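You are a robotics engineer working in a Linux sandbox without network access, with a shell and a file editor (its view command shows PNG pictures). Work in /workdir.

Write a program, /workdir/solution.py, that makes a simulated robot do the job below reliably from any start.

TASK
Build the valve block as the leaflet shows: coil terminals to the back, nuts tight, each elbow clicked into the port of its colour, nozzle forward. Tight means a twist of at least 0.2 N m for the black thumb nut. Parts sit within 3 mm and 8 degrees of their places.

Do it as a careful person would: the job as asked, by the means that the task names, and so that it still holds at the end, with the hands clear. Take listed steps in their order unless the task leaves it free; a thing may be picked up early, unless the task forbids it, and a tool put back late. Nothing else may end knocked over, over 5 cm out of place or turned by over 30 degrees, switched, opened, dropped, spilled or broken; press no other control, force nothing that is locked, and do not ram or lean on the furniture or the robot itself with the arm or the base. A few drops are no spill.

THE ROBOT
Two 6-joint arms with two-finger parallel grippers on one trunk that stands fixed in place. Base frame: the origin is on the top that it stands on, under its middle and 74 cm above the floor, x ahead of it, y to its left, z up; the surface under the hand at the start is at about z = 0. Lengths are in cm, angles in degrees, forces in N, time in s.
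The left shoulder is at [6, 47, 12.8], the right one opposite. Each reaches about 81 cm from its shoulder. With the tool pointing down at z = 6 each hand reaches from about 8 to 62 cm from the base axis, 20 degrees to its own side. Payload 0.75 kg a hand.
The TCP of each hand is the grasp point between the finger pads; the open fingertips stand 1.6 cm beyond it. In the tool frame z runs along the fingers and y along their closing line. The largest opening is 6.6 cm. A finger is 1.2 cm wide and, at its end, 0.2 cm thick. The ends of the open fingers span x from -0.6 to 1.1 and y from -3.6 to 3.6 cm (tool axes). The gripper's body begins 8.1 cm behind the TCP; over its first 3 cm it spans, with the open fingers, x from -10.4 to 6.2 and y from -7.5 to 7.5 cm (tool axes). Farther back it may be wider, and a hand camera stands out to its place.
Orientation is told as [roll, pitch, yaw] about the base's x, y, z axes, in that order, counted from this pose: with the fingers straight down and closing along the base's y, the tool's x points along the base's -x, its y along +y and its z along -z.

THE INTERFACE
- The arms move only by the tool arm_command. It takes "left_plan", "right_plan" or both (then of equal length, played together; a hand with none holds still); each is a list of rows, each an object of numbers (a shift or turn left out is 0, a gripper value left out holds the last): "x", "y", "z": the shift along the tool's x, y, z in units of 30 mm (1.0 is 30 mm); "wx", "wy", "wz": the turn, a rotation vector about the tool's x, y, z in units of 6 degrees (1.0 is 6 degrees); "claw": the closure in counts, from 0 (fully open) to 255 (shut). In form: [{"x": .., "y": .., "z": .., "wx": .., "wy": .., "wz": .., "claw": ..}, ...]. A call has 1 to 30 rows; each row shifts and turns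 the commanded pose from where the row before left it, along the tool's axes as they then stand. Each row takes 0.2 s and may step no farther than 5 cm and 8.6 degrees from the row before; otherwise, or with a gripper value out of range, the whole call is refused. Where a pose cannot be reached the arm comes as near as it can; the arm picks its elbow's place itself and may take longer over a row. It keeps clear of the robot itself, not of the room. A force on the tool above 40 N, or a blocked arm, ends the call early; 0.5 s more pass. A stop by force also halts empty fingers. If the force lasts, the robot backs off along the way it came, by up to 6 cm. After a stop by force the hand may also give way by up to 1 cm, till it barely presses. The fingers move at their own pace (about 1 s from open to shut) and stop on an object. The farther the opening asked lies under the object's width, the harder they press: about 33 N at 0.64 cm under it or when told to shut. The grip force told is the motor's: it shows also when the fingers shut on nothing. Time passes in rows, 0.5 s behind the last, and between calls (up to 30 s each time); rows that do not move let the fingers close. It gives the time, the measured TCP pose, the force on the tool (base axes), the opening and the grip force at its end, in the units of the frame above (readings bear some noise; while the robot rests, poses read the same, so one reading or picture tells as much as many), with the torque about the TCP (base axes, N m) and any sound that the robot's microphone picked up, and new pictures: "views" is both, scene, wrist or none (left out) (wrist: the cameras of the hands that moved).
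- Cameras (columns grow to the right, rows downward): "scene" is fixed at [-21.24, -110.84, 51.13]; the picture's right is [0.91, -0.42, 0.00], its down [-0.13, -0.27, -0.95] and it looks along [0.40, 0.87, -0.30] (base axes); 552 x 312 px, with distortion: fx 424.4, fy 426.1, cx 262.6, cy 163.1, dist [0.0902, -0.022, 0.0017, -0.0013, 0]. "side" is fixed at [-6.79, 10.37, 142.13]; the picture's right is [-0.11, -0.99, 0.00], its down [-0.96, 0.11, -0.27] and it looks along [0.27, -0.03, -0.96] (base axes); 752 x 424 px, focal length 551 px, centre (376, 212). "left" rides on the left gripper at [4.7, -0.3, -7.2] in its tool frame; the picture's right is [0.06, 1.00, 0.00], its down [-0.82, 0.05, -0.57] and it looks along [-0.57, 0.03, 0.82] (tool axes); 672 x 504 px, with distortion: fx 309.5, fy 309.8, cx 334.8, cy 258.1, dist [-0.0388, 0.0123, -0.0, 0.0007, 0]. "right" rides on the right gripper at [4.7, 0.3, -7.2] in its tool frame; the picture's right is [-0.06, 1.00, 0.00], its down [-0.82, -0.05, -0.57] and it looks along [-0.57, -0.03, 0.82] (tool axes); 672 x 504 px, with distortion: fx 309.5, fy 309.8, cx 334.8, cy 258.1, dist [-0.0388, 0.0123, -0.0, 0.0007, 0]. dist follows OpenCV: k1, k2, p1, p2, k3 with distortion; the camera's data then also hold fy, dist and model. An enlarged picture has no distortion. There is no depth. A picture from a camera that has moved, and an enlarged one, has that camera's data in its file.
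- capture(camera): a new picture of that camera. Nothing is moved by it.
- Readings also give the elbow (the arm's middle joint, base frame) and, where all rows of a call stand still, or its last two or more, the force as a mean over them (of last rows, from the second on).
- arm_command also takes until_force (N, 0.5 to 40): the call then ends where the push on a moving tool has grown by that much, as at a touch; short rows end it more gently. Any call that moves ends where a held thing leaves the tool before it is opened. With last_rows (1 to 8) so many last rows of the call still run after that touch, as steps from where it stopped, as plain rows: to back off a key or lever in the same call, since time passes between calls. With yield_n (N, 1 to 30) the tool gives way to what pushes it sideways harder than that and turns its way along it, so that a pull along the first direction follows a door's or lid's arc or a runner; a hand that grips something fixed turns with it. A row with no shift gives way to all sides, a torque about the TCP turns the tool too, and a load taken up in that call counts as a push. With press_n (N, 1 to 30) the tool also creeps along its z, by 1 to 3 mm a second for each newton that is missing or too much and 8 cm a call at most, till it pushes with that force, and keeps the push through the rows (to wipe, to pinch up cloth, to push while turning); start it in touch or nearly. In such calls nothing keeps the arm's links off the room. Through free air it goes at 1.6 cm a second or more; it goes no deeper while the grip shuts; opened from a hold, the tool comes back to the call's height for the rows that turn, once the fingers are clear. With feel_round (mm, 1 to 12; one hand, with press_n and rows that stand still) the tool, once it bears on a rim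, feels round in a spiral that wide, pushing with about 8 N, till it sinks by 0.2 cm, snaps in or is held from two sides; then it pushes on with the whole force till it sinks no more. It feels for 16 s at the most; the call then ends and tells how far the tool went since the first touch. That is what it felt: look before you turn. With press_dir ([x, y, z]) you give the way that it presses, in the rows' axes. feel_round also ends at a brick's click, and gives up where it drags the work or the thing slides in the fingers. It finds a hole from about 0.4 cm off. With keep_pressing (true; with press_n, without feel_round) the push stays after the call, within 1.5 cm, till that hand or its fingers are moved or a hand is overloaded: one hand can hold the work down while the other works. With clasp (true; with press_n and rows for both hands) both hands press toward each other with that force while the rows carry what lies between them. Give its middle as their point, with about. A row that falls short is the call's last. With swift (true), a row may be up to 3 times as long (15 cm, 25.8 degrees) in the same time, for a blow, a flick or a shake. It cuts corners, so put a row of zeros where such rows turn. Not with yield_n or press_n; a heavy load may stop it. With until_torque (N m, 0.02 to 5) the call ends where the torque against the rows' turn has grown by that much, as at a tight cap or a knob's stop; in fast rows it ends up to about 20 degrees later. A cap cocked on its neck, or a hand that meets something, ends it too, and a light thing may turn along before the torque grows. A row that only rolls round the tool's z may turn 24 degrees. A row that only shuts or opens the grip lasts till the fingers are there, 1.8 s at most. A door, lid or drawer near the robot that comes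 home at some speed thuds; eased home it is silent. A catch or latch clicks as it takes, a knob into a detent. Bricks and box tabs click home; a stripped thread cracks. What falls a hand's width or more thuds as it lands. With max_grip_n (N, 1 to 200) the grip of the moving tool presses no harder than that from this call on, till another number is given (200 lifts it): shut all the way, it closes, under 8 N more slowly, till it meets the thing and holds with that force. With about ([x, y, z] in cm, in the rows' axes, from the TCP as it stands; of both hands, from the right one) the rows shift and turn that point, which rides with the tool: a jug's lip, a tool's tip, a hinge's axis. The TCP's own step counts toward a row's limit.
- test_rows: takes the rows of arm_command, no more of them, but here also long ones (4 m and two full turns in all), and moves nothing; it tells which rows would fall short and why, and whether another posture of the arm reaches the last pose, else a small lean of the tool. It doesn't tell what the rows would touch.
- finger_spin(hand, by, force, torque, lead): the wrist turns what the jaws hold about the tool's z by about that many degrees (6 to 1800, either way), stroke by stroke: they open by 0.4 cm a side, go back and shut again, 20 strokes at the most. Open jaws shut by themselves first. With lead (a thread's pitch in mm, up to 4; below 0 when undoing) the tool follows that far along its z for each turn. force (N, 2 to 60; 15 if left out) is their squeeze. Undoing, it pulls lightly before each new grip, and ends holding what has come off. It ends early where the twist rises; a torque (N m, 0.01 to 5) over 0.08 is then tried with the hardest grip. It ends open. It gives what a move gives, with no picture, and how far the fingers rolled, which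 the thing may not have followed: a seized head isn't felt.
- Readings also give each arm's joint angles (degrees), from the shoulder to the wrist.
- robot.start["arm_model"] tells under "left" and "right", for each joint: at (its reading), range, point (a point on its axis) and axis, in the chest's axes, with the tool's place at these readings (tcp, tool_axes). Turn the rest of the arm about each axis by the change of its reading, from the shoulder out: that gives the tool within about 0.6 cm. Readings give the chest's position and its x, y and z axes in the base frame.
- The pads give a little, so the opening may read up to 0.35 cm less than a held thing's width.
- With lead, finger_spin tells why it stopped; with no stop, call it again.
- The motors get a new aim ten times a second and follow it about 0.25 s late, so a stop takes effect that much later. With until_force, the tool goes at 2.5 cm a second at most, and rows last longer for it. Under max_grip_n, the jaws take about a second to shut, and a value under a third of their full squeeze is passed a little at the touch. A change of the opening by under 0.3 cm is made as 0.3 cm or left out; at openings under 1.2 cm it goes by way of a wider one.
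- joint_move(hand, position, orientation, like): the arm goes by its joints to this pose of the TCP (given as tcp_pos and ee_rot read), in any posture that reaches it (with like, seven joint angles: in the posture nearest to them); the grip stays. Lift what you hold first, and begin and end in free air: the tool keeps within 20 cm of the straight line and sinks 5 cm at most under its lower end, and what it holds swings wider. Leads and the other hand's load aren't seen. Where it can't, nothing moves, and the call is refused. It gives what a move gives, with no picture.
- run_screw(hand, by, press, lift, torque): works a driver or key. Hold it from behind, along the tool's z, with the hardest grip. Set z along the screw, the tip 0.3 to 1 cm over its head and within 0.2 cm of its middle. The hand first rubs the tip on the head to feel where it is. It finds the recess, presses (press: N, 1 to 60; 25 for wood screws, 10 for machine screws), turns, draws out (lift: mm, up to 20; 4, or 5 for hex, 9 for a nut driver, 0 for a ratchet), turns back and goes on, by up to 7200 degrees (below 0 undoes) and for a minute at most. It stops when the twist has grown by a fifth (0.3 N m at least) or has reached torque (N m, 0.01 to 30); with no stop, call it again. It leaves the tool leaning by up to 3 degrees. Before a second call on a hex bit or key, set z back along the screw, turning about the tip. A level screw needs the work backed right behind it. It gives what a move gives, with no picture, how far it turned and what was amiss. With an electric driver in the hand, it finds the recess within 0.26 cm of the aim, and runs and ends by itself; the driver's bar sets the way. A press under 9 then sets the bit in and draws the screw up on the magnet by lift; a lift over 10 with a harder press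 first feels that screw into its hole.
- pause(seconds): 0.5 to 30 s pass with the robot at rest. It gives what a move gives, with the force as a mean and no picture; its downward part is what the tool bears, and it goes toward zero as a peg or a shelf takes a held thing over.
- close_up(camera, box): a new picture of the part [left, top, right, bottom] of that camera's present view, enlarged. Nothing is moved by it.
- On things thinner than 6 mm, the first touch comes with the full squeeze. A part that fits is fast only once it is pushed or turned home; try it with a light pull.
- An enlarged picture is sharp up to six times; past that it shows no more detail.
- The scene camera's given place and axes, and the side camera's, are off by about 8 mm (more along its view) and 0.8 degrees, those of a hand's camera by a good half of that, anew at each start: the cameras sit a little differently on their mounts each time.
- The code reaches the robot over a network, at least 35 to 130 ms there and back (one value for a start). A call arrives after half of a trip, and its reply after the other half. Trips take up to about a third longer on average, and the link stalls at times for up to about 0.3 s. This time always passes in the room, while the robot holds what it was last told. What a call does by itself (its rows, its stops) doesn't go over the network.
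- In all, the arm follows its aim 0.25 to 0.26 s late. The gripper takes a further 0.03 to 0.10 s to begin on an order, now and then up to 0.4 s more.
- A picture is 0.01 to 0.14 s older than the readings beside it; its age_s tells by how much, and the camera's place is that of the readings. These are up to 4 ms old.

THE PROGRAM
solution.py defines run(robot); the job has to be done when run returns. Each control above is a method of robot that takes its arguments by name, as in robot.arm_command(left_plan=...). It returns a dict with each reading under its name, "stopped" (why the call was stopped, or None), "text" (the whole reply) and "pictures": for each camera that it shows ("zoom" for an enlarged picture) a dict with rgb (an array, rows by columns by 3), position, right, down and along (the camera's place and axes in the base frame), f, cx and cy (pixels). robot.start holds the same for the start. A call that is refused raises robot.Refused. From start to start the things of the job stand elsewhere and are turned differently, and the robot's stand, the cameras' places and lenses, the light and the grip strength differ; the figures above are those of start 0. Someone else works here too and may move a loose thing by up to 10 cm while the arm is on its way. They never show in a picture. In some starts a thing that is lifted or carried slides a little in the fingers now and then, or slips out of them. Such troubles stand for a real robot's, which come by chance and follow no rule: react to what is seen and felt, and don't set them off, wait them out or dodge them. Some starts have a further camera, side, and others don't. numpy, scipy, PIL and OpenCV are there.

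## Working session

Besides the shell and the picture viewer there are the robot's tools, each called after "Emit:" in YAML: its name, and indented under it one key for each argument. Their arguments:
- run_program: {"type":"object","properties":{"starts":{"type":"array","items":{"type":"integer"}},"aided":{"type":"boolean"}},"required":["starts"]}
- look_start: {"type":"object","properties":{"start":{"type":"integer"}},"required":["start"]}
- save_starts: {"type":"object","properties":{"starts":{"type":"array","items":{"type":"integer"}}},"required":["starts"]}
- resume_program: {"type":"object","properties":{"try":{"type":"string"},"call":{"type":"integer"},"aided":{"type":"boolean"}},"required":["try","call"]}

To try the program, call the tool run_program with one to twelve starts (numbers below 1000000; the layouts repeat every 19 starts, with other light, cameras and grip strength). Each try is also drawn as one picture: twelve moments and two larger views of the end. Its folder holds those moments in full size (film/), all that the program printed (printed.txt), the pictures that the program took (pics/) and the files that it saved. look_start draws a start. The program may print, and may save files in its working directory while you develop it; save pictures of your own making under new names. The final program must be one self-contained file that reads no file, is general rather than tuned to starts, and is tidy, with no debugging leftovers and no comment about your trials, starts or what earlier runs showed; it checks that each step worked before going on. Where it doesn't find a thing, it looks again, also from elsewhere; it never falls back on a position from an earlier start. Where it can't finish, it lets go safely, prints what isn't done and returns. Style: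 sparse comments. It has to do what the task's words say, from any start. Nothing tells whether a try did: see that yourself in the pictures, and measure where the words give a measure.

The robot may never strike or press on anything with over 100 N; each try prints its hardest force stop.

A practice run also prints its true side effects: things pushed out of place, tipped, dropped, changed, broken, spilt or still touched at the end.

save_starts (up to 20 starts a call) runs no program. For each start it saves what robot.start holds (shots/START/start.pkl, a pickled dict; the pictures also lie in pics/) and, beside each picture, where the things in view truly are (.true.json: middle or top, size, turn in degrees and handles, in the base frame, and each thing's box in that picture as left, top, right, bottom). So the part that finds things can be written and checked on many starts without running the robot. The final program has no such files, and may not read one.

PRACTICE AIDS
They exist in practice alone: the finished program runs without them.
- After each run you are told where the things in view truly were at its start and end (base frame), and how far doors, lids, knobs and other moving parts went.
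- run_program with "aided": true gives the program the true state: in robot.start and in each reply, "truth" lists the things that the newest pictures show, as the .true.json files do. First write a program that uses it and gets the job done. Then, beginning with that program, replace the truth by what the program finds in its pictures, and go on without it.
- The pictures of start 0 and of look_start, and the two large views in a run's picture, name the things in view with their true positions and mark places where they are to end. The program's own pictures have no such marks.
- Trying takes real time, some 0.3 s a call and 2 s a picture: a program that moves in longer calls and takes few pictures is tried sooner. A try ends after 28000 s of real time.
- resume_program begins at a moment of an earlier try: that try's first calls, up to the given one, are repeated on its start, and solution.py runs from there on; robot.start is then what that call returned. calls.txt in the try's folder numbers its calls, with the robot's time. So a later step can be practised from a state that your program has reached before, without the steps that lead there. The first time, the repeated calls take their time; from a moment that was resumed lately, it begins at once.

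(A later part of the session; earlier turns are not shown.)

```bash
cd /workdir/dev; cat d_arm.py d2_ground.py
```

```text
# ---------------------------------------------------------------- the arms

class Load:
    """A part between the fingers; `hold` is its pose in the hand."""

    def __init__(self, kind, hold, width):
        self.kind, self.hold, self.width = kind, hold, width


class Arm:
    """One arm. Its pose is the true one: the readings corrected by what its camera has seen."""

    WAIST = -75.5, 63  # farther round, the arm would meet its own foot
    SLACK = np.array([0.3, 0.55, 0.4, 0.2, 0.25, 0.35])
    STIFFNESS = np.array([5, 5, 3, 1, 1, 1])  # N m a degree
    DOUBT = np.array([1, 0.4, 0.4, 2.5, 2.5, 2.5, 0.2, 0.2, 0.35, 0.35, 0.5, 0.5, 0.5, 0.5, 1.5, 0.4, 0.2, 0.1, 0.1, 0.2])

    def __init__(self, robot, side):
        self.robot, self.side, self.sign = robot, side, 1 if side == 'left' else -1
        self.chain = Chain(robot.start['arm_model'][side], robot.start['chest position'])
        self.limits = self.chain.limits + (5.0, -5.0)
        self.limits[0] = sorted(np.multiply(self.WAIST, self.sign))
        self.errors, self.lag = np.zeros(20), np.zeros(6)
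        self.sightings, self.load, self.tip = [], None, np.eye(4)
        self.take(robot.start)
        picture = robot.start['pictures'][side]
        self.told_mount = inv(self.chain.fk(self.q)) @ camera_pose(picture)
        self.focal, self.size = picture['f'], np.array(picture['rgb'].shape[1::-1])

    def take(self, reply):
        R = Rotation.from_euler('xyz', reply[self.side + '_ee_rot'], degrees=True).as_matrix() @ DOWN
        self.q = self.chain.ik(frame(reply[self.side + '_tcp_pos'], R))[0]
        self.opening, self.reply = reply[self.side + '_opening'], reply
        self.force, self.torque = np.array(reply[self.side + '_force']), reply[self.side + '_moment'][2]

    def bias(self, q):
        elbow, wrist, _ = self.chain.points(q)
        out = rz(q[..., 0])[..., 0]
        levers = [((wrist - p) * out).sum(-1)[..., None] / 30 for p in (self.chain.shoulder, elbow)]
        return self.errors[:6] + sum(k * lever * u for k, lever, u in zip(self.errors[6:8], levers, np.eye(6)[1:]))

    @property
    def stand(self):
        return frame(self.chain.shoulder) @ twist(self.errors[14:]) @ frame(-self.chain.shoulder)

    @property
    def mount(self):
        return inv(self.tip) @ self.told_mount @ twist(self.errors[8:14])

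    @property
    def pose(self):
        return self.locate(self.q)

    def locate(self, q):
        return self.stand @ self.chain.fk(q + self.bias(q)) @ self.tip

    def joints(self, T):
        q, margin = self.chain.ik(inv(self.stand) @ T @ inv(self.tip))
        return q - self.bias(q), margin

    def strain(self, T):
        """What it costs the arm to take these poses; infinite where it can't."""
        q, margin = self.joints(T)
        room = np.minimum(q - self.limits[:, 0], self.limits[:, 1] - q).min(-1)
        cost = np.maximum(2.5 - margin, 0) + np.maximum(5 - room, 0) / 8 + np.maximum(35 - q[..., 4], 0) / 10
        cost += np.maximum(22 - norm((self.chain.points(q)[1] - self.chain.shoulder)[..., :2]), 0) / 2
        return np.where((margin > 0.5) & (room > 0) & (q[..., 4] > 15), cost + np.abs(q[..., 5]) / 200, np.inf)

    def calibrate(self, block, free):
        """Fits the joints' and the mount's errors, and the block's place if it is free, to the sightings."""
        home = self.chain.ik(tool(self.chain.shoulder + (35, 0, -5)))[0]  # here the tip is where it is read

        def misfit(x):
            self.errors = x[:20]
            place = block @ twist([x[20], x[21], 0, 0, 0, x[22]])
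            cameras = self.locate(np.array([s[0] for s in self.sightings])) @ self.mount
            rows = np.ravel([w @ offset(place, C @ seen) for C, (_, seen, w) in zip(cameras, self.sightings)])
            return np.r_[rows / (1 + (rows / 3) ** 2) ** 0.3, x[:20] / self.DOUBT, x[20:] * (0.2 if free else 1e3),
                         (self.locate(home) - self.chain.fk(home))[:3, 3] / 0.3]

        x = least_squares(misfit, np.r_[self.errors, 0, 0, 0], x_scale='jac', max_nfev=30).x
        misfit(x)
        return block @ twist([x[20], x[21], 0, 0, 0, x[22]])

    def sight_fingers(self, views):
        for view in views:
            view.pose, view.screens = self.mount, []
        fit = Fit(views, Shape(fingers(views[0].opening)), np.eye(4), [0.4] * 6, 0.6)
        if fit.score > 0.5:
            self.tip = self.tip @ frame(fit.pose[:3, 3])
        for view in views:
            self.register(view)

    def look(self, point=None, zoom=1.0):
        """A picture from the hand's camera, enlarged round a point if one is given."""
        if zoom <= 1:
            picture = self.robot.capture(camera=self.side)['pictures'][self.side]
        else:
            p, half = at(inv(self.pose @ self.mount), point), self.size / 2 / zoom
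            middle = np.clip(p[:2] / p[2] * self.focal + self.size / 2, half, self.size - half)
            window = np.r_[middle - half, middle + half].round(1).tolist()
            picture = self.robot.close_up(camera=self.side, box=window)['pictures']['zoom']
        view = View(picture)
        self.q = view.q = self.chain.ik(view.pose @ inv(self.told_mount))[0]
        view.arm, view.opening = self, self.opening
        return self.register(view)

    def register(self, view):
        view.hand = self.locate(view.q)
        view.pose = view.hand @ self.mount
        view.screens = [(view.hand, solid) for solid in fingers(view.opening) + finger_roots(view.opening)]
        return view

    def rows(self, path):
        poses = self.chain.fk(np.vstack([self.q + self.lag, path]))
        return [dict(zip(('x', 'y', 'z', 'wx', 'wy', 'wz'), (offset(A, B) / [3, 3, 3, 6, 6, 6]).tolist()))
                for A, B in zip(poses, poses[1:])]

    def play(self, path, opening=None, pressing=False, **options):
        """Runs through joint angles, a row each. The motors' aim stays beyond a touch only while pressing."""
        for i in range(0, len(path), 30):
            part = path[i:i + 30]
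            rows = self.rows(part)
            if opening is not None:
                rows[0]['claw'] = float(np.clip(255 * (1 - opening / WIDE), 0, 255))
            self.take(self.robot.arm_command(**{self.side + '_plan': rows}, **options))
            self.behind = part[-1] - self.q
            stopped = self.reply['stopped']
            self.lag = self.behind if pressing and not stopped else np.clip(self.behind, -self.SLACK, self.SLACK)
            if stopped:
                self.lag = np.zeros(6)
                return False
        return True

    def grip(self, opening):
        self.take(self.robot.arm_command(**{self.side + '_plan': [{'claw': 255 * max(1 - opening / WIDE, 0.0)}]}))

    @property
    def holding(self):
        squeezing = self.reply[self.side + '_grip_force'] > 5
        return self.load is not None and self.opening > 0.6 * self.load.width and squeezing

    def check_grip(self):
        if not self.holding:
            raise Trouble('the %s slipped out of the fingers' % self.load.kind.name)

    def release(self):
        self.grip(self.load.width + 0.4)
        self.load = None
        self.move(self.pose @ BACK)

    def roll(self, angle, step, **options):
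        """Turns the hand about its own axis; false if that was stopped."""
        n = int(abs(angle) / step) + 1
        self.take(self.robot.arm_command(**{self.side + '_plan': [{'wz': float(angle / n / 6)}] * n}, **options))
        self.lag[5] = np.sign(angle) * self.SLACK[5]
        if self.reply['stopped']:
            self.lag = np.zeros(6)
        return not self.reply['stopped']

    def wrist_step(self, point, shift):
        """The turns of the wrist joints, which have the least friction, that shift a point in x, y and yaw."""
        J = np.array([drift(self.pose, T, point) for T in self.locate(self.q + 0.01 * np.eye(6)[3:])]) / 0.01
        return np.r_[0, 0, 0, np.linalg.solve(J @ J.T + 0.003 * np.eye(3), J @ shift)]

    @property
    def levers(self):
        """How far the tool shifts for a degree of each joint."""
        return (self.chain.fk(self.q + 0.01 * np.eye(6)) - self.chain.fk(self.q))[:, :3, 3] / 0.01

    @property
    def give(self):
        """How far the aim has to go down for a newton more."""
        return 0.3 * np.sum(self.levers[:, 2] ** 2 / self.STIFFNESS)

    def push(self, force):
        """Sets the motors' aim so that the tool presses down with this force, and hardly sideways."""
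        d = np.degrees(self.levers / 100) @ ((self.force - (0, 0, force)) * (0.5, 0.5, 0.9)) / self.STIFFNESS
        return self.play(self.q + self.lag + np.linspace(0, 1, 4)[1:, None] * d, pressing=True)

    def nudge(self, goal, point, down):
        """Lowers the aim and steers a point of the tool over its place."""
        d = self.joints(raised(self.pose, -down))[0] - self.q + self.wrist_step(point, 0.7 * drift(self.pose, goal, point))
        if abs(d[5]) > 0.05 and np.sign(d[5]) * self.lag[5] < 0.2:
            self.lag[5] += 0.3 * np.sign(d[5])
        return self.play(self.q + self.lag + np.linspace(0, 1, 4)[1:, None] * d, pressing=True)

    def stir(self, point, radius, yaw):
        """Rubs a point of the tool round in a spiral, out and back, and rocks the tool about the upright."""
        t = np.linspace(0, 1, 25)[1:]
        shifts = np.sin(np.pi * t)[:, None] * np.c_[radius * rz(1080 * t)[:, :2, 0], yaw * np.sin(8 * np.pi * t)]
        return self.play(self.q + self.lag + [self.wrist_step(point, shift) for shift in shifts], pressing=True)

    def timed(self, path, speed=1.0):
        """The joint angles of a path at even times, starting and ending gently."""
        poses = self.chain.fk(path)
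        steps = [offset(A, B) for A, B in zip(poses, poses[1:])]
        rows = np.r_[0, np.cumsum([max(norm(d[:3]) / 4, norm(d[3:]) / 7.5, 1e-6) for d in steps])]
        t = np.linspace(0, 1, int(1.6 * rows[-1] / speed) + 3)[1:]
        return np.stack([np.interp((3 - 2 * t) * t * t * rows[-1], rows, q) for q in path.T], 1)

    def straight(self, A, B):
        return self.joints(np.array([between(A, B, t) for t in np.linspace(0, 1, 7)]))[0]

    def follow(self, legs, speed=1.0, **options):
        path = np.vstack([self.timed(leg, speed) for leg in legs] + [legs[-1][-1]])
        drive = np.clip(np.diff(np.vstack([self.q, path]), axis=0) * 1e3, -1, 1)
        for i in range(1, len(drive)):
            drive[i] += drive[i - 1] * (1 - np.abs(drive[i]))
        return self.play(path + drive * self.SLACK, **options)

    def move(self, goal, speed=0.6, **options):
        return self.follow([self.straight(self.pose, goal)], speed, **options)

    def within_reach(self, T):
        inward = np.r_[self.chain.shoulder[:2] - T[:2, 3], 0]
        options = frame(np.arange(30)[:, None] * inward / norm(inward)) @ T
        return options[np.argmax(self.joints(options)[1] > 0.7)] if self.joints(T)[1] < 0.4 else T

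    def route(self, goal, ground, opening, then=()):
        """A way up, across and down, as low as the ground allows; None if the robot itself is in the way."""
        wide, load = max(self.opening, opening or 0), self.load and at(self.load.hold, self.load.kind.points)
        for height in np.arange(min(self.pose[2, 3], goal[2, 3]), 36, 1.5):
            up, over = (self.within_reach(raised(T, max(height - T[2, 3], 0))) for T in (self.pose, goal))
            across = np.linspace(self.joints(up)[0], self.joints(over)[0], 50)
            if ground.free(self.locate(across), wide, load).all():
                legs = [self.straight(self.pose, up), across, self.straight(over, goal)]
                path = np.vstack([across[::7], legs[2][-1]] + [self.joints(T)[0] for T in then])
                if 'would fall short:' not in self.robot.test_rows(**{self.side + '_plan': self.rows(path)})['text']:
                    return [leg for leg in legs if np.ptp(leg, axis=0).max() > 0.3] or [across]
                return None

    def travel(self, goal, ground, opening=None, then=()):
        """Goes to a pose, if it can, and if it can go on from there to the poses in `then`."""
        legs = self.route(goal, ground, opening, then)
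        if legs is None:
            return False
        arrived = self.follow(legs, opening=opening)
        miss = offset(self.pose, goal)
        if not arrived or norm(miss[:3]) > 1.5 or norm(miss[3:]) > 5:
            raise Trouble('the %s arm did not get to its pose: %s' % (self.side, self.reply['stopped']))
        return True

    def settle(self, goal, across=0.06, up=0.15, turned=0.7, tries=6, point=(0, 0, 0)):
        """Brings a point of the tool to its place with the fewest joints, each driven past its friction."""
        scale = np.array([across, across, up, turned, turned, turned])
        tip = frame(point)

        def error(T):
            return np.r_[(goal @ tip - T @ tip)[:3, 3], rotvec(goal[:3, :3] @ T[:3, :3].T)] / scale

        for _ in range(tries):
            now = error(self.pose)
            if norm(now[:2]) < 1 and np.abs(now[2:]).max() < 1 or norm(self.force) > 12:
                return
            J = np.array([now - error(T) for T in self.locate(self.q + 0.01 * np.eye(6))]).T / 0.01
            choices = []
            for used in np.array(list(itertools.product((1, 0), repeat=6))[:-1]):
                d = np.linalg.lstsq(J * used, now, rcond=None)[0] * used
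                choices.append((np.sum((J @ d - now) ** 2) + 0.01 * np.sum((J * used) ** 2), d))
            d = min(choices, key=lambda choice: choice[0])[1]
            d /= max(np.abs(d).sum() / 4, 1)
            self.play(np.tile(self.q + np.where(d != 0, d + np.sign(d) * self.SLACK, 0.6 * self.lag), (2, 1)))


class Ground:
    """How high things stand over the bench, on grids that widen them by a tight, a fair and a roomy margin."""

    CELL, CORNER, SIZE, MARGINS = 0.125, np.array([-25, -75]), (880, 1200), (0.05, 0.45, 1.2)

    def __init__(self, obstacles, floor=0.0):
        self.maps = [np.full(self.SIZE, floor, np.float32) for _ in self.MARGINS]
        for outline, top in sorted(obstacles, key=lambda obstacle: obstacle[1]):
            rim = [self.cells(outline)[:, ::-1].astype(np.int32)]
            for heights, margin in zip(self.maps, self.MARGINS):
                cv2.fillPoly(heights, rim, max(float(top), floor))
                cv2.polylines(heights, rim, True, max(float(top), floor), int(2 * margin / self.CELL) + 1)

    @classmethod
    def cells(cls, P):
        return np.clip((P[..., :2] - cls.CORNER) / cls.CELL + 0.5, 0, np.array(cls.SIZE) - 1).astype(int)

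    def height(self, level, P):
        i = self.cells(P)
        return self.maps[level][i[..., 0], i[..., 1]]

    def gap(self, level, poses, P):
        """The least height of the points over the ground, in each of the poses."""
        P = P @ np.swapaxes(poses[:, :3, :3], 1, 2) + poses[:, None, :3, 3]
        return (P[..., 2] - self.height(level, P)).min(1)

    def free(self, poses, opening, load=None):
        """In which poses the hand has the room that it needs on its way."""
        points = np.vstack(hand_points(opening) + (() if load is None else (load,)))
        return self.gap(2, poses, points) > 0.8

    def cramp(self, poses, opening):
        """What it costs the hand to work in these poses; infinite where it would touch something."""
        tips, body = hand_points(opening)
        tight, fair, roomy = (self.gap(level, poses, tips) for level in range(3))
        near, far = (self.gap(level, poses, body) for level in (1, 2))
        cost = np.clip(0.25 - tight, 0, 1) * 4 + 1.5 * (fair < -0.1) + 0.5 * (roomy < -0.1) + np.clip(2 - far, 0, 2)
        return np.where((tight > -0.05) & (near > 0.5), cost, np.inf)


def outlines(T, solids):
    placed = [at(T, solid.points) for solid in solids]
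    return [(cv2.convexHull(np.float32(P[:, :2]))[:, 0], P[:, 2].max()) for P in placed]
```

```bash
cd /workdir/dev; cat f_bench.py g_plan.py
```

```text
class Thing:
    def __init__(self, kind, pose, score=1.0, guesses=()):
        self.kind, self.pose, self.score, self.guesses = kind, pose, score, guesses

    @property
    def middle(self):
        return at(self.pose, self.kind.middle)

    def covers(self, point):
        rim = cv2.convexHull(np.float32(at(self.pose, self.kind.points)[:, :2]))
        return cv2.pointPolygonTest(rim, (float(point[0]), float(point[1])), True) > -0.3


class Bench:
    """What stands where: the fixed things, the loose parts and the parts that are built in."""

    def __init__(self, shoulders):
        self.shoulders, self.block, self.loose, self.built = shoulders, None, [], []

    def find_block(self, rings):
        for four in itertools.combinations(sorted(rings, key=lambda ring: -ring[1][1]), 4):
            colours, P = zip(*four)
            steps = np.diff(P, axis=0)
            if len(set(colours)) == 4 and np.abs(norm(steps) - 4).max() < 0.6 and np.ptp(steps, axis=0).max() < 0.5:
                R = rz(heading(steps.sum(0)) + 90)
                self.block = frame(np.mean(P, 0) - R @ (PORT_X, 0, TOP), R)
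                self.ports, self.shape = colours, block_shape(colours)

    def sight_block(self, view):
        """Notes how the block lies before the camera, for the arm's calibration."""
        rings = find_rings(view)
        if self.block is None:
            return self.find_block(rings)
        ports = {colour: (PORT_X, y, TOP) for colour, y in zip(self.ports, ROW) if colour != 'yellow'}
        rings = [(ports[c], view.pixels(p)) for c, p in rings if c in ports and norm(at(self.block, ports[c]) - p) < 5]
        if len(rings) > 1:
            (P, uv), spread = zip(*rings), np.array([3, 3, 1, 2, 2, 5])
            pose = self.block @ twist(least_squares(
                lambda d: np.r_[(view.pixels(at(self.block @ twist(d), P)) - uv).ravel(), d / spread], np.zeros(6)).x)
            fit = Fit([view], self.shape, pose, spread, 0.5, pose)
            if fit.score > 0.4:
                sureness = weighting(fit.info / 4, [0.03] * 3 + [0.1] * 3)
                view.arm.sightings.append((view.q, inv(view.pose) @ fit.pose, sureness))

    def chart(self, views):
        """Finds the leaflet and the racks. Whatever else hides a wide piece of the mat counts as a box."""
        self.fixed = [(self.block, BLOCK_BULK + self.shape.solids), (np.eye(4), MAST)]
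        self.fixed += [(frame(p * (1, 1, 0)), FEET) for p in self.shoulders]
        for view in views:
            view.label()
        bare = share(views, 'mat', 0) > 0.05
        self.fixed.append((find_tent(bare, self.block), TENT))
        self.boxes, self.racks = [], []
        free = self.ground().height(1, GRID) < 0.5
        disc = cv2.getStructuringElement(cv2.MORPH_ELLIPSE, (33, 33))
        hidden = cv2.dilate(cv2.morphologyEx(np.uint8(~bare & free), cv2.MORPH_OPEN, disc), np.ones((9, 9)))
        self.mat, self.hidden = free & (hidden == 0) & (GRID[..., 0] > -3), hidden.copy()
        hidden[:int((12 - CORNER[0]) / CELL)] = 0
        rims = cv2.findContours(hidden, cv2.RETR_EXTERNAL, cv2.CHAIN_APPROX_SIMPLE)[0]
        self.boxes = [(CORNER + CELL * rim[:, 0, ::-1], 10) for rim in rims]
        self.screen(views)
        fits = [[Fit(nearest(views, rack.middle), shape, rack.pose, [0.5, 0.5, 0.1, 0.1, 0.1, 3], 0.6)
                 for shape in (ELBOW_RACK, PLUNGER_RACK)] for rack in self.search(views, [RACK], [])[:2]]
        fits.sort(key=lambda pair: pair[1].score - pair[0].score)
        self.racks = [pair[i].pose for i, pair in enumerate(fits)]

    def ground(self, without=None, floor=0.0):
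        groups = self.fixed + [(T, RACK_BULK) for T in self.racks]
        groups += [(thing.pose, thing.kind.shape.solids) for thing in self.loose + self.built if thing is not without]
        return Ground(self.boxes + [outline for group in groups for outline in outlines(*group)], floor)

    def screen(self, views):
        groups = self.fixed + [(thing.pose, thing.kind.shape.solids) for thing in self.built]
        for view in views:
            view.label([(T, solid) for T, solids in groups for solid in solids])
            for z in (0, 3, 6, 9):
                back = np.linalg.inv(view.homography((*CORNER, z), CELL))
                view.labels[cv2.warpPerspective(self.hidden, back, view.size, flags=EXACT, borderValue=int(z == 0)) > 0] = 0

    def bare(self, ground, spot, radius):
        disc = loop((*spot, 0), np.linspace(0, radius, 5).repeat(16), 80)
        cells = np.int32((disc[:, :2] - CORNER) / CELL)
        return ground.height(0, disc).max() == 0 and self.mat[tuple(cells.T)].all()

    def seats(self, kind):
        """The places where a part of this kind is still missing."""
        if kind is PLUNGER:
            seats = [Place(frame((TUBE_X, y, TOP + 1.4)), 1.3, 1.3) for y in ROW]
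        elif kind is COIL:
            seats = [Place(frame((TUBE_X, y, TOP + 0.4)), 2.3, 0.4) for y in ROW]
        elif kind is BAR:
            seats = [Place(frame((TUBE_X, 0, 5.9)), 2.5, 0.1, 25)]
        elif kind is NUT:
            seats = [Place(frame((TUBE_X, y, 7.4)), 1, 0.7, 5) for y in STUDS]
        else:
            seats = [Place(frame((PORT_X, ROW[self.ports.index(kind.name.split()[0])], TOP)), 1.4)]
        for seat in seats:
            seat.pose, seat.final = self.block @ seat.pose, True
        taken = [thing.pose[:2, 3] for thing in self.built if thing.kind is kind]
        return [seat for seat in seats if all(norm(seat.pose[:2, 3] - p) > 1 for p in taken)]

    def holes(self):
        """The holes of the rack that suits the elbows."""
        return at(self.racks[0], HOLES) if self.racks else []

    def search(self, views, kinds, known, region=True):
        """The things of these kinds that the pictures show, the surest first."""
        found = []
        for kind in kinds:
            names, elbow = kind.patches[-1][1], kind in ELBOWS.values()
            evidence = share(views, names, kind.height - 0.3 * elbow) * (self.mat & region)
            sharp, blunt = (cv2.GaussianBlur(evidence, (0, 0), k * kind.spread / CELL) for k in (1, 3))
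            spots = [spot for spot in peaks(sharp - blunt, 0.05, kind.radius)
                     if not any(thing.covers(spot) for thing in known)]
            for spot in spots[:2 * kind.count + 4]:
                options = match(kind, spot, views, kind.rests, 0.6 + kind.spread * 0.6)
                for hole in self.holes() if elbow else ():
                    if norm(hole[:2] - spot) < 2.5:
                        options += match(kind, hole[:2], views, [(frame((0, 0, 1.9)), 0)], 0.4)
                if options:
                    options.sort(key=lambda option: -option[0])
                    found.append(Thing(kind, options[0][1], options[0][0], options))
        kept = []
        for thing in sorted(found, key=lambda thing: -thing.score):
            if thing.score > 0.45 and not any(other.covers(thing.middle) for other in known + kept):
                kept.append(thing)
        return kept

    def update(self, views, centre=(0, 0), radius=200):
        """Brings the loose parts round a point up to date with the pictures."""
        self.screen(views)
        for view in views:
            racks = view.silhouette([(T, solid) for T in self.racks for solid in RACK_BULK])
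            view.labels[racks & among(view.labels, 'dark wood')] = LABELS.index('mat')
        region = norm(GRID - centre[:2]) < radius + 2
        known = [thing for thing in self.loose if norm(thing.middle[:2] - centre[:2]) > radius
                 or not any(view.read(view.labels, at(thing.pose, thing.kind.points)).all() for view in views)]
        for kinds in [BAR], [COIL, NUT, *ELBOWS.values()], [PLUNGER]:
            known += self.search(views, kinds, known, region)
        self.loose = known


# ---------------------------------------------------------------- choosing grasps

class Place:
    """A pose to let go of a part in. It lies `depth` down a hole or a pin, and then falls by `drop`."""

    def __init__(self, pose, depth=0.0, drop=0.0, lean=52, cost=0.0, final=False):
        self.pose, self.depth, self.drop, self.lean, self.cost, self.final = pose, depth, drop, lean, cost, final


class Plan:
    """The cheapest way for a part to one of its seats, put down for new grasps where that helps."""

    def __init__(self, arms, bench, thing, seats):
        self.arms, self.bench, self.thing, self.kind = arms, bench, thing, thing.kind
        self.ground, self.seats = bench.ground(thing), seats
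        self.takes = self.costs([Place(thing.pose)])[:, 0]
        self.consider(seats)
        if self.cost > 7 and np.isfinite(self.takes).any():
            self.consider(seats + self.stops())

    def costs(self, places, grasps=None, widths=None):
        """For each arm, place, twin pose of the part and grasp: what it costs to work there."""
        grasps, widths = (self.kind.grasps, self.kind.widths) if grasps is None else (grasps, widths)
        hands = (np.array([place.pose for place in places])[:, None] @ self.kind.twins)[:, :, None] @ grasps
        leans, finals = (np.array(v)[:, None, None] for v in zip(*[(place.lean, place.final) for place in places]))
        tilt = np.degrees(np.arccos(np.clip(-hands[..., 2, 2], -1, 1)))
        openings = np.broadcast_to(widths + np.where(finals, 0.4, 1.0), tilt.shape)
        costs = np.full((len(self.arms),) + tilt.shape, np.inf)
        for opening in np.unique(openings[tilt < leans]):
            chosen = (tilt < leans) & (openings == opening)
            H = hands[chosen]
            cost = np.array([np.max([arm.strain(T) for T in (H, H @ BACK, raised(H, 2))], 0) for arm in self.arms])
            for i in np.array_split(np.flatnonzero(np.isfinite(cost).any(0)), len(H) // 2000 + 1):
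                cost[:, i] += np.maximum(self.ground.cramp(H[i], opening), self.ground.cramp(H[i] @ BACK, opening))
            costs[:, chosen] = cost + (tilt[chosen] / 25) ** 2
        return costs + finals * (1 + hands[..., 0, 0])

    def consider(self, places):
        table = self.costs(places).min(2) + self.kind.costs
        final, extra = np.array([(place.final, place.cost) for place in places]).T
        values = np.where(final, 0, np.inf)
        for _ in range(4):
            onward = (table + values[:, None]).min(1, keepdims=True)
            values = np.where(final, 0, (table + onward).min((0, 2)) + extra)
        self.places, self.values, self.totals = places, values, self.takes + onward

    @property
    def cost(self):
        return self.totals.min()

    def stops(self):
        """Bare spots of the mat, and holes of the rack, where the part can be put down on its way."""
        kind, spots = self.kind, []
        rests = [rest for rest, odd in kind.rests if odd < 0.1]
        for spot in sorted(itertools.product(range(14, 46, 2), range(-36, 37, 2)), key=lambda p: abs(p[1])):
            if all(norm(np.subtract(spot, other)) > 7 for other in spots) and self.bench.bare(self.ground, spot, 3.5):
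                spots.append(spot)
        poses = [frame((*spot, 0), rz(yaw)) @ rest for spot in spots for rest in rests
                 for yaw in range(0, 360 // len(kind.twins), 30)]
        rim = np.vstack([kind.points, along(ConvexHull(kind.points).points, 1)[0]]) if kind is BAR else kind.points
        stops = [Place(T, cost=4) for T in poses if self.ground.height(2, at(T, rim)).max() == 0]
        if kind in ELBOWS.values():
            others = [thing.middle for thing in self.bench.loose if thing is not self.thing]
            stops += [Place(frame(hole + (0, 0, 0.1), rz(yaw)), 1.3, cost=2) for hole in self.bench.holes()
                      if all(norm(hole[:2] - other[:2]) > 4 for other in others) for yaw in range(0, 360, 30)]
        return stops

    def grasps(self):
        """The best grasps, in turn: the arm, the part's twin pose, the hand's pose on it and the width."""
        totals = self.totals.copy()
        for _ in range(12):
            a, t, g = best = np.unravel_index(np.argmin(totals), totals.shape)
            if np.isfinite(totals[best]):
                totals[best] = np.inf
                yield self.arms[a], self.thing.pose @ self.kind.twins[t], self.kind.grasps[g], self.kind.widths[g]
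        raise Trouble('no grasp brings the %s to its seat' % self.kind.name)

    def destinations(self, arm):
        """The best places for the part as it lies in the hand, in turn, and its pose at each."""
        for wider in False, True:
            if wider:
                self.consider(self.seats + self.stops())
            costs = self.costs(self.places, inv(arm.load.hold)[None], np.array([arm.load.width]))
            costs = costs[self.arms.index(arm), ..., 0] + self.values[:, None].clip(max=99)
            for _ in range(8):
                i, t = best = np.unravel_index(np.argmin(costs), costs.shape)
                if np.isfinite(costs[best]):
                    costs[best] = np.inf
                    yield self.places[i], self.places[i].pose @ self.kind.twins[t]
        raise Trouble('there is nowhere to put the %s' % self.kind.name)
```

```bash
cd /workdir/dev; cat h_job.py spy.py mk.sh
```

```text
# ---------------------------------------------------------------- the job

SURVEY = [(22, 14, 0, 0), (38, 22, 0, 0), (48, 38, 0, 0), (27, 40, 0, 0), (14, 30, 0, 15), (9, 16, -5, 25)]
ASPECTS = [(0, 0, 0, 20), (35, -15, 0, 17), (-40, 10, 15, 17), (-85, 0, 0, 19), (0, -25, -15, 16), (-20, -10, 30, 18)]
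LOOKS = np.array([rz(yaw) @ ry(pitch) @ rx(roll) @ DOWN for yaw in range(-180, 180, 20)
                  for pitch in range(-30, 46, 15) for roll in range(-30, 31, 15)])
NUT_GRIP = 7.85  # pads at this height hold the knob all the way down the thread


class Job:
    def __init__(self, robot):
        self.robot, self.arms = robot, [Arm(robot, 'left'), Arm(robot, 'right')]
        self.bench = Bench([arm.chain.shoulder for arm in self.arms])
        self.ground, self.tried = Ground([], 24), []

    def park(self, arm):
        goal = tool((24, 38 * arm.sign, 28))
        if norm((arm.pose - goal)[:3, 3]) > 4:
            arm.travel(goal, self.ground, WIDE)

    def use(self, arm):
        self.park(self.arms[arm is self.arms[0]])
        return arm

    def survey(self):
        views = []
        for arm in self.arms:
            for x, y, yaw, pitch in SURVEY:
                self.use(arm).travel(tool((x, y * arm.sign, 28), yaw * arm.sign, pitch), self.ground, WIDE)
                views.append(arm.look())
        return views

    def calibrate(self, views):
        for view in views:
            self.bench.sight_block(view)
        for arm in self.arms:
            if arm.sightings:
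                self.bench.block = arm.calibrate(self.bench.block, arm is self.arms[0])

    def circle_block(self, arm):
        """Looks at the block from several sides."""
        target = at(self.bench.block, (-1, 2 * arm.sign, TOP))
        sideways = rz(heading(target - arm.chain.shoulder))[:, 1]
        for yaw, pitch, roll, distance in ASPECTS:
            R = np.array([rot(-lean * sideways) @ rz(yaw * arm.sign) @ ry(k * pitch) @ rx(k * roll * arm.sign) @ DOWN
                          for k in (1, 0.6, 0.2) for lean in (0, 8, 16, 24)])
            poses = frame(target - R @ at(arm.mount, (0, -0.35 * distance, distance)), R)
            for pose in poses[np.isfinite(arm.strain(poses)) & self.ground.free(poses, WIDE)][:1]:
                self.use(arm).travel(pose, self.ground, WIDE)
                yield arm.look()

    def prepare(self):
        """Finds the block, calibrates both arms on it and maps the bench."""
        for arm in self.arms:
            arm.move(arm.within_reach(raised(arm.pose, max(28 - arm.pose[2, 3], 0.1))))
        views = self.survey()
        for view in views:
            if self.bench.block is None:
                self.bench.find_block(find_rings(view))
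        if self.bench.block is None:
            raise Trouble('the manifold is not in sight')
        self.calibrate(views)
        self.bench.chart([view.arm.register(view) for view in views])
        self.ground = self.bench.ground(floor=4)
        for arm in self.arms:
            for view in self.circle_block(arm):
                self.calibrate([view])
                views.append(view)
            arm.sight_fingers([view for view in views if view.arm is arm][2:5])
        self.bench.chart([view.arm.register(view) for view in views])
        self.bench.update(views)
        self.ground = self.bench.ground(floor=3)

    def view(self, point, distance=17):
        """A picture down on a point, from the arm that gets there best."""
        options = []
        for arm in self.arms:
            ray = at(arm.mount, (0, -0.25 * distance, distance))
            poses = frame(point - LOOKS @ ray, LOOKS)
            slant = 1 + (LOOKS @ (ray - arm.mount[:3, 3]))[:, 2] / distance
            cost = arm.strain(poses) + 10 * slant + np.abs(arm.joints(poses)[0] - arm.q).max(1) / 150
            cost += 0.08 * (norm(point - arm.chain.shoulder) + np.where(self.ground.free(poses, WIDE), 0, np.inf))
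            options += zip(cost, itertools.repeat(arm), poses)
        for cost, arm, pose in sorted(options, key=lambda option: option[0])[:60:3]:
            if np.isfinite(cost) and self.use(arm).travel(pose, self.ground, WIDE):
                return arm.look()
        raise Trouble('no view of the point %s' % point.round())

    def inspect(self, thing):
        """The part as a near look shows it, or None if it is not there."""
        self.bench.loose.remove(thing)
        view, kind = self.view(thing.middle), thing.kind
        self.bench.update([view], thing.middle, 6 + kind.radius)
        near = [other for other in self.bench.loose if other.kind is kind and norm(other.middle - thing.middle) < 3]
        if not near:
            note('gone', kind.name, thing.middle); show(view)
            self.bench.update([self.view(thing.middle, 28)], thing.middle, 14)
            return None
        thing, tried = near[0], []
        view = view.arm.look(thing.middle, np.clip(11 / kind.radius, 1, 4))
        for score, guess in thing.guesses:
            if len(tried) < 5 and all(norm(offset(guess, other)[3:]) > 40 for _, other in tried):
                tried.append((score, guess))
        fits = [(score, Fit([view], kind.shape, guess, [0.5, 0.5, 0.1, 0.3, 0.3, 10], 0.4)) for score, guess in tried]
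        _, best = max(fits, key=lambda pair: 2 * pair[0] + pair[1].score + kind.whiteness(view, pair[1].pose))
        note('inspect', kind.name, thing.middle, np.array([(s, f.score, kind.whiteness(view, f.pose)) for s, f in fits]).T.tolist().__repr__() if 0 else ' '.join('%.2f/%.2f/%.1f' % (s, f.score, kind.whiteness(view, f.pose)) for s, f in fits), best.moved); show(view, (kind.shape, best.pose))
        thing.pose = best.pose
        return thing

    def next_part(self, kind):
        def promise(thing):
            return thing.score - 0.2 * sum(norm(thing.middle - spot) < 2 for spot in self.tried)

        surveys = 0
        for _ in range(10):
            things = [thing for thing in self.bench.loose if thing.kind is kind]
            if things:
                thing = self.inspect(max(things, key=promise))
                if thing:
                    self.tried.append(thing.middle)
                    return thing
            elif surveys < 2:
                surveys += 1
                self.bench.update(self.survey())
        raise Trouble('no %s is in sight' % kind.name)

    def pick(self, plan):
        thing, kind = plan.thing, plan.kind
        for arm, pose, grasp, width in plan.grasps():
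            opening = min(width + np.array([1.8, 1.4, 1]), key=lambda w: plan.ground.cramp((pose @ grasp)[None], w)[0])
            if self.use(arm).travel(pose @ grasp @ BACK, self.ground, opening, [pose @ grasp]):
                break
        note('pick', arm.side, 'cost', plan.cost, 'tilt', np.degrees(np.arccos(-(pose @ grasp)[2, 2])), 'width', width, opening)
        view = arm.look(at(pose, kind.middle), np.clip(6 / kind.radius, 1, 4))
        fit = Fit([view], kind.shape, pose, [0.4, 0.4, 0.1, 0.3, 0.3, 5], 0.6)
        note('hover', fit.score, fit.moved); show(view, (kind.shape, fit.pose))
        if fit.score < 0.3:
            raise Trouble('the %s is not where it was' % kind.name)
        goal = fit.pose @ grasp
        near = goal @ frame((0, 0, at(inv(grasp), kind.points)[:, 2].min().clip(0, TIP) - TIP - 0.3))
        arm.move(near)
        arm.settle(near, 0.15, 0.25, 1.5, 3, PAD)
        arm.move(goal, 0.3)
        arm.settle(goal, 0.2, 0.15, 1.5, 2, PAD)
        if arm.force[2] > 7:
            arm.push(3)
        miss = offset(goal, arm.pose)
        arm.grip(0)
        note('gripped', miss, arm.opening, width, arm.force)
        if arm.reply['stopped'] or not -0.4 < arm.opening - width < 0.2:
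            arm.grip(opening)
            arm.move(arm.pose @ BACK)
            raise Trouble('the fingers did not get the %s' % kind.name)
        self.bench.loose.remove(thing)
        arm.load = Load(kind, inv(grasp @ twist(miss * (1, 0, 1, 0, 1, 0))), width)
        arm.move(arm.within_reach(raised(arm.pose, 3)))
        self.sight_load(arm)
        return arm

    def sight_load(self, arm):
        """Finds how the part lies between the fingers."""
        arm.check_grip()
        kind, hold = arm.load.kind, arm.load.hold
        view = arm.look(at(arm.pose @ hold, kind.middle), np.clip(5 / kind.radius, 1, 4))
        fit = Fit([view], kind.shape, view.hand @ hold, [0.3, 0.03, 0.2, 0.5, 3, 0.5], 0.3, view.hand @ frame(PAD))
        note('in hand', fit.score, fit.moved); show(view, (kind.shape, fit.pose))
        if fit.score > 0.25:
            arm.load.hold = inv(view.hand) @ fit.pose

    def sight_place(self, arm, place, pose):
        """The pose for the part, as the camera sees the block or the rack from here."""
        view = arm.look()
        things = self.bench.built + self.bench.loose + [Thing(arm.load.kind, view.hand @ arm.load.hold)]
        view.screens += [(thing.pose, solid) for thing in things for solid in thing.kind.shape.solids]
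        shape, T = (self.bench.shape, self.bench.block) if place.final else (ELBOW_RACK, self.bench.racks[0])
        fit = Fit([view], shape, T, [0.15, 0.15, 0.1, 0.3, 0.3, 0.5], 0.3, frame(pose[:3, 3]))
        note('target', fit.score, fit.count, fit.moved); show(view, (shape, fit.pose), (arm.load.kind.shape, view.hand @ arm.load.hold))
        return fit.pose @ inv(T) @ pose if fit.score > 0.4 else pose

    def put(self, arm, plan):
        load, kind = arm.load, plan.kind
        for place, pose in plan.destinations(arm):
            if arm.travel(raised(pose, place.depth + 1.5) @ inv(load.hold), self.ground, then=[pose @ inv(load.hold)]):
                break
        self.sight_load(arm)
        aim = self.thread(arm, place, pose) if place.depth else pose
        if place.final and kind is NUT:
            self.tighten(arm, aim[:2, 3])
        elif place.final and kind in ELBOWS.values():
            self.click(arm)
        elif not place.depth:
            arm.move(pose @ inv(load.hold))
        if place.depth:
            arm.push(2)
        arm.release()
        view = arm.look(at(pose, kind.middle), 1.5)
        fit = Fit([view], kind.shape, raised(aim, -place.drop), [0.05, 0.05, 0.3, 1, 1, 3], 0.5)
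        note('left', fit.score, fit.moved); show(view, (kind.shape, fit.pose))
        (self.bench.built if place.final else self.bench.loose).append(Thing(kind, raised(pose, -place.drop)))

    def thread(self, arm, place, pose):
        """Gets the part into its hole or onto its pin, with a new look for each try."""
        for _ in range(3):
            aim = self.sight_place(arm, place, pose)
            if self.insert(arm, aim @ inv(arm.load.hold), place.depth):
                return aim
            arm.push(0)
            arm.move(raised(pose, place.depth + 1.5) @ inv(arm.load.hold), 0.3)
            self.sight_load(arm)
        raise Trouble('the %s does not go in' % arm.load.kind.name)

    def insert(self, arm, goal, depth):
        """Lowers the part into or onto its seat. Where it bears on the rim, it is rubbed round till it sinks."""
        def height():
            return at(arm.pose, point)[2] - at(goal, point)[2]

        kind = arm.load.kind
        point = at(arm.load.hold, (0, 0, kind.points[:, 2].min()))
        arm.settle(raised(goal, height()), 0.3, 0.5, 1.5, 1, point)
        arm.move(raised(goal, depth + 0.7), 0.3)
        idle = np.clip(arm.force[2], -1, 4)
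        arm.nudge(goal, point, height() - depth - 0.3)
        inside, stalls, log = False, 0, []
        for _ in range(30):
            start, push = height(), (12 if inside else 6) + stalls / 3
            arm.nudge(goal, point, np.clip((push + idle - arm.force[2]) * arm.give, -0.3, height() + 0.5))
            arm.check_grip()
            log.append('%d: %.1f %.1f %.2f %.1f F%.0f;' % (stalls, *drift(goal, arm.pose, point) * (10, 10, 1), (height() - depth) * 10, arm.force[2] - idle))
            bearing = arm.force[2] - idle > 0.6 * push
            if height() < (0.4 if bearing and kind in ELBOWS.values() else 0.2):
                note('INSERTED', *log, height())
                return True
            if not inside and height() < depth - 0.35:
                inside, goal = True, frame((*drift(goal, arm.pose, point)[:2], 0)) @ goal
            if bearing and height() > start - 0.2:
                stalls += 1
                if stalls > 6:
                    break
                radius = 0.06 * stalls + 0.04
                arm.stir(point, radius, 6 * radius * (kind is BAR))
        note('STUCK', *log)
        return False

    def click(self, arm):
        for force in 14, 20, 25, 29, 32, 34, 35:
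            arm.push(force)
            note('push', force, arm.force, arm.pose[:3, 3])
            if 'snap' in arm.reply['text'] or 'click' in arm.reply['text']:
                return
        raise Trouble('the %s does not click in' % arm.load.kind.name)

    def tighten(self, arm, stud):
        """Turns the nut down, stroke by stroke, till it withstands the torque twice."""
        def centre(tolerance):
            goal = tool((*stud, NUT_GRIP), heading(-arm.pose[:, 0])) @ frame((0, 0, -PAD[2]))
            arm.settle(goal, tolerance, tolerance, 2, 4, PAD)

        torque, bearing, (first, last) = 0.26, False, arm.limits[5]
        for _ in range(16):
            start = arm.q[5]
            arm.roll(*((115, 4) if bearing else (last - start, 12)), until_torque=torque)
            stopped = arm.reply['stopped'] or ''
            note('stroke', arm.q[5] - start, arm.torque, arm.opening, arm.pose[:3, 3] - (*stud, NUT_GRIP + PAD[2]), stopped[30:70])
            if bearing and 'torque' in stopped and arm.q[5] - start < 45:
                return
            if stopped and 'torque' not in stopped:
                torque = max(torque - 0.025, 0.21)
            bearing = bool(stopped)
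            arm.push(0)
            arm.grip(4)
            centre(0.4)
            arm.roll((0 if bearing else first) - arm.q[5], 23)
            centre(0.2)
            arm.grip(0)
        raise Trouble('the nut does not get tight')

    def advance(self, kind):
        """Takes a part to its seat, or to where it can be grasped better."""
        plan = Plan(self.arms, self.bench, self.next_part(kind), self.bench.seats(kind))
        self.ground = self.bench.ground(floor=3)
        self.put(self.pick(plan), plan)
        self.ground = self.bench.ground(floor=3)

    def recover(self):
        for arm in self.arms:
            if arm.load is not None:
                if arm.holding:
                    raise SystemError
                arm.load, spot = None, arm.pose[:3, 3] * (1, 1, 0)
                arm.grip(3)
                self.bench.update([self.view(spot, 28)], spot, 14)

    def build(self):
        for kinds in [PLUNGER], [COIL], [BAR], [NUT], list(ELBOWS.values()):
            troubles = 0
            for _ in range(30):
                missing = [kind for kind in kinds if self.bench.seats(kind)]
                if not missing or troubles > 4:
                    break
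                checkpoint(self, missing[troubles % len(missing)].name)
                try:
                    self.advance(missing[troubles % len(missing)])
                except (Trouble, self.robot.Refused) as trouble:
                    troubles += 1
                    note('TROUBLE', trouble)
                    self.recover()
            if missing:
                print('NOT DONE', [kind.name for kind in missing])
                if kinds[0] is BAR:
                    self.bench.built += [Thing(NUT, seat.pose) for seat in self.bench.seats(NUT)]
        for arm in self.arms:
            self.park(arm)


def run(robot):
    job = resumed(robot)
    if job is None:
        job = Job(robot)
        job.prepare()
    job.build()


import pickle as _pk, sys as _sys, traceback as _tb, os as _os, json as _js, time as _tm
np.set_printoptions(precision=2, suppress=True, linewidth=200)
_OPT = _js.load(open('/workdir/dev/opt.json')) if _os.path.exists('/workdir/dev/opt.json') else {}
class Spy:
    def __init__(s, robot):
        s.robot, s.start, s.Refused, s.n, s.k = robot, robot.start, robot.Refused, 0, 0
        s.f = open('spy.txt', 'w'); s.p = open('views.pkl', 'wb')
        global SPY; SPY = s
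    def __getattr__(s, name):
        def call(**k):
            r = getattr(s.robot, name)(**k); s.n += 1
            fr = [f.name for f in _tb.extract_stack()[:-1] if f.filename.endswith('solution.py')][3:]
            h = 'left' if 'left_plan' in k else 'right' if 'right_plan' in k else k.get('hand')
            o = {a: (len(b) if a.endswith('plan') else b) for a, b in k.items() if a != 'box'}
            extra = [l for l in r['text'].split('\n') if l and not l.startswith(('t:', 'left_', 'right_', 'chest', 'stops so')) and 'joints allow' not in l]
            print(s.n, r.get('t'), '>'.join(fr), name, o, *([r[h + x] for x in ('_tcp_pos', '_ee_rot', '_force', '_opening')] if h and h + '_force' in r else []), ' | '.join(extra)[:600] if h else '', file=s.f, flush=True)
            return r
        return call
def note(*a):
    if a[0] in ('TROUBLE', 'STUCK', 'gone'): print(SPY.n, *[str(x)[:70] for x in a[:2]])
    print('   #', SPY.n, *[round(float(x), 2) if isinstance(x, (float, np.floating)) else x for x in a], file=SPY.f, flush=True)
def show(v, *pairs):
    _pk.dump(dict(n=SPY.n, fits=[T for _, T in pairs]), SPY.p)
    im = np.ascontiguousarray(v.raw).copy()
    for (shape, T), col in zip(pairs, [(255, 0, 255), (255, 255, 0), (0, 255, 255)]):
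        P = at(T, shape.edges(at(inv(T), v.eye))[0])
        for u in v.pixels(P[v.shows(P)]): cv2.circle(im, tuple(np.round(u * 16).astype(int).tolist()), 12, col, -1, cv2.LINE_AA, 4)
    cv2.imwrite('v%03d.jpg' % SPY.n, im[..., ::-1])
_KINDS = {k.name: k for k in [PLUNGER, COIL, BAR, NUT, RACK, *ELBOWS.values()]}
class _P(_pk.Pickler):
    def persistent_id(s, o):
        if isinstance(o, Spy): return 'robot'
        if isinstance(o, Kind): return o.name
        if isinstance(o, type) and globals().get(o.__name__) is o: return '.' + o.__name__
        if isinstance(o, Ground): return 'ground'
        if isinstance(o, dict) and 'left_tcp_pos' in o: return 'reply'
class _U(_pk.Unpickler):
    def persistent_load(s, i):
        return SPY if i == 'robot' else None if i in ('ground', 'reply') else globals()[i[1:]] if i[0] == '.' else _KINDS[i]
def checkpoint(job, tag):
    note('=== checkpoint', tag)
    _P(open('cp%d.pkl' % SPY.n, 'wb')).dump((job, SPY.start))if 0 else _P(open('cp%d.pkl' % SPY.n, 'wb')).dump(job)
    SPY.k += 1
    if SPY.k > _OPT.get('steps', 999): raise SystemError('enough')
def resumed(robot):
    if 'resume' not in _OPT: return None
    job = _U(open(_OPT['resume'], 'rb')).load(); SPY.n = int(_OPT['resume'].split('cp')[-1][:-4])
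    job.ground = job.bench.ground(floor=3); job.tried = getattr(job, 'tried', [])
    for a in job.arms: a.reply = robot.start
    return job
_look = Arm.look
def look(self, *a, **k):
    v = _look(self, *a, **k)
    _pk.dump(dict(n=SPY.n, side=self.side, q=v.q, opening=v.opening, jpg=cv2.imencode('.png', v.raw)[1], f=v.f, centre=v.centre, pose=v.pose, hand=v.hand), SPY.p); SPY.p.flush()
    return v
Arm.look = look
_run = run
def run(robot):
    try: _run(Spy(robot))
    except SystemError as e: print('halted at', SPY.n, e)
_follow = Arm.follow
def follow(self, legs, *a, **k):
    q, lag = self.q.copy(), self.lag.copy(); r = _follow(self, legs, *a, **k)
    d = legs[-1][-1] - legs[-1][-2]
    print(_js.dumps([self.side, *[np.round(v, 3).tolist() for v in (q, lag, legs[-1][-1], d, self.q)], len(legs), self.load is not None, a]), file=open('moves.txt', 'a'))
    return r
Arm.follow = follow
_play = Arm.play
def play(self, *a, **k):
    r = _play(self, *a, **k)
    if r: print(_js.dumps([self.side, self.q.round(3).tolist(), self.behind.round(3).tolist(), self.reply[self.side + '_force'], self.reply[self.side + '_moment'], self.load is not None]), file=open('forces.txt', 'a'))
    return r
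Arm.play = play
#!/bin/bash
# usage: mk.sh '{"steps":2,"resume":"/workdir/runs/X/cpN.pkl"}'
cd /workdir/dev; echo "${1:-{\}}" > opt.json; cat a_geo.py b_shape.py b2_things.py c_view.py c2_find.py d_arm.py d2_ground.py f_bench.py g_plan.py h_job.py $2 spy.py > ../solution.py; cd ..; python3 -c "import solution"; rm -rf __pycache__
```

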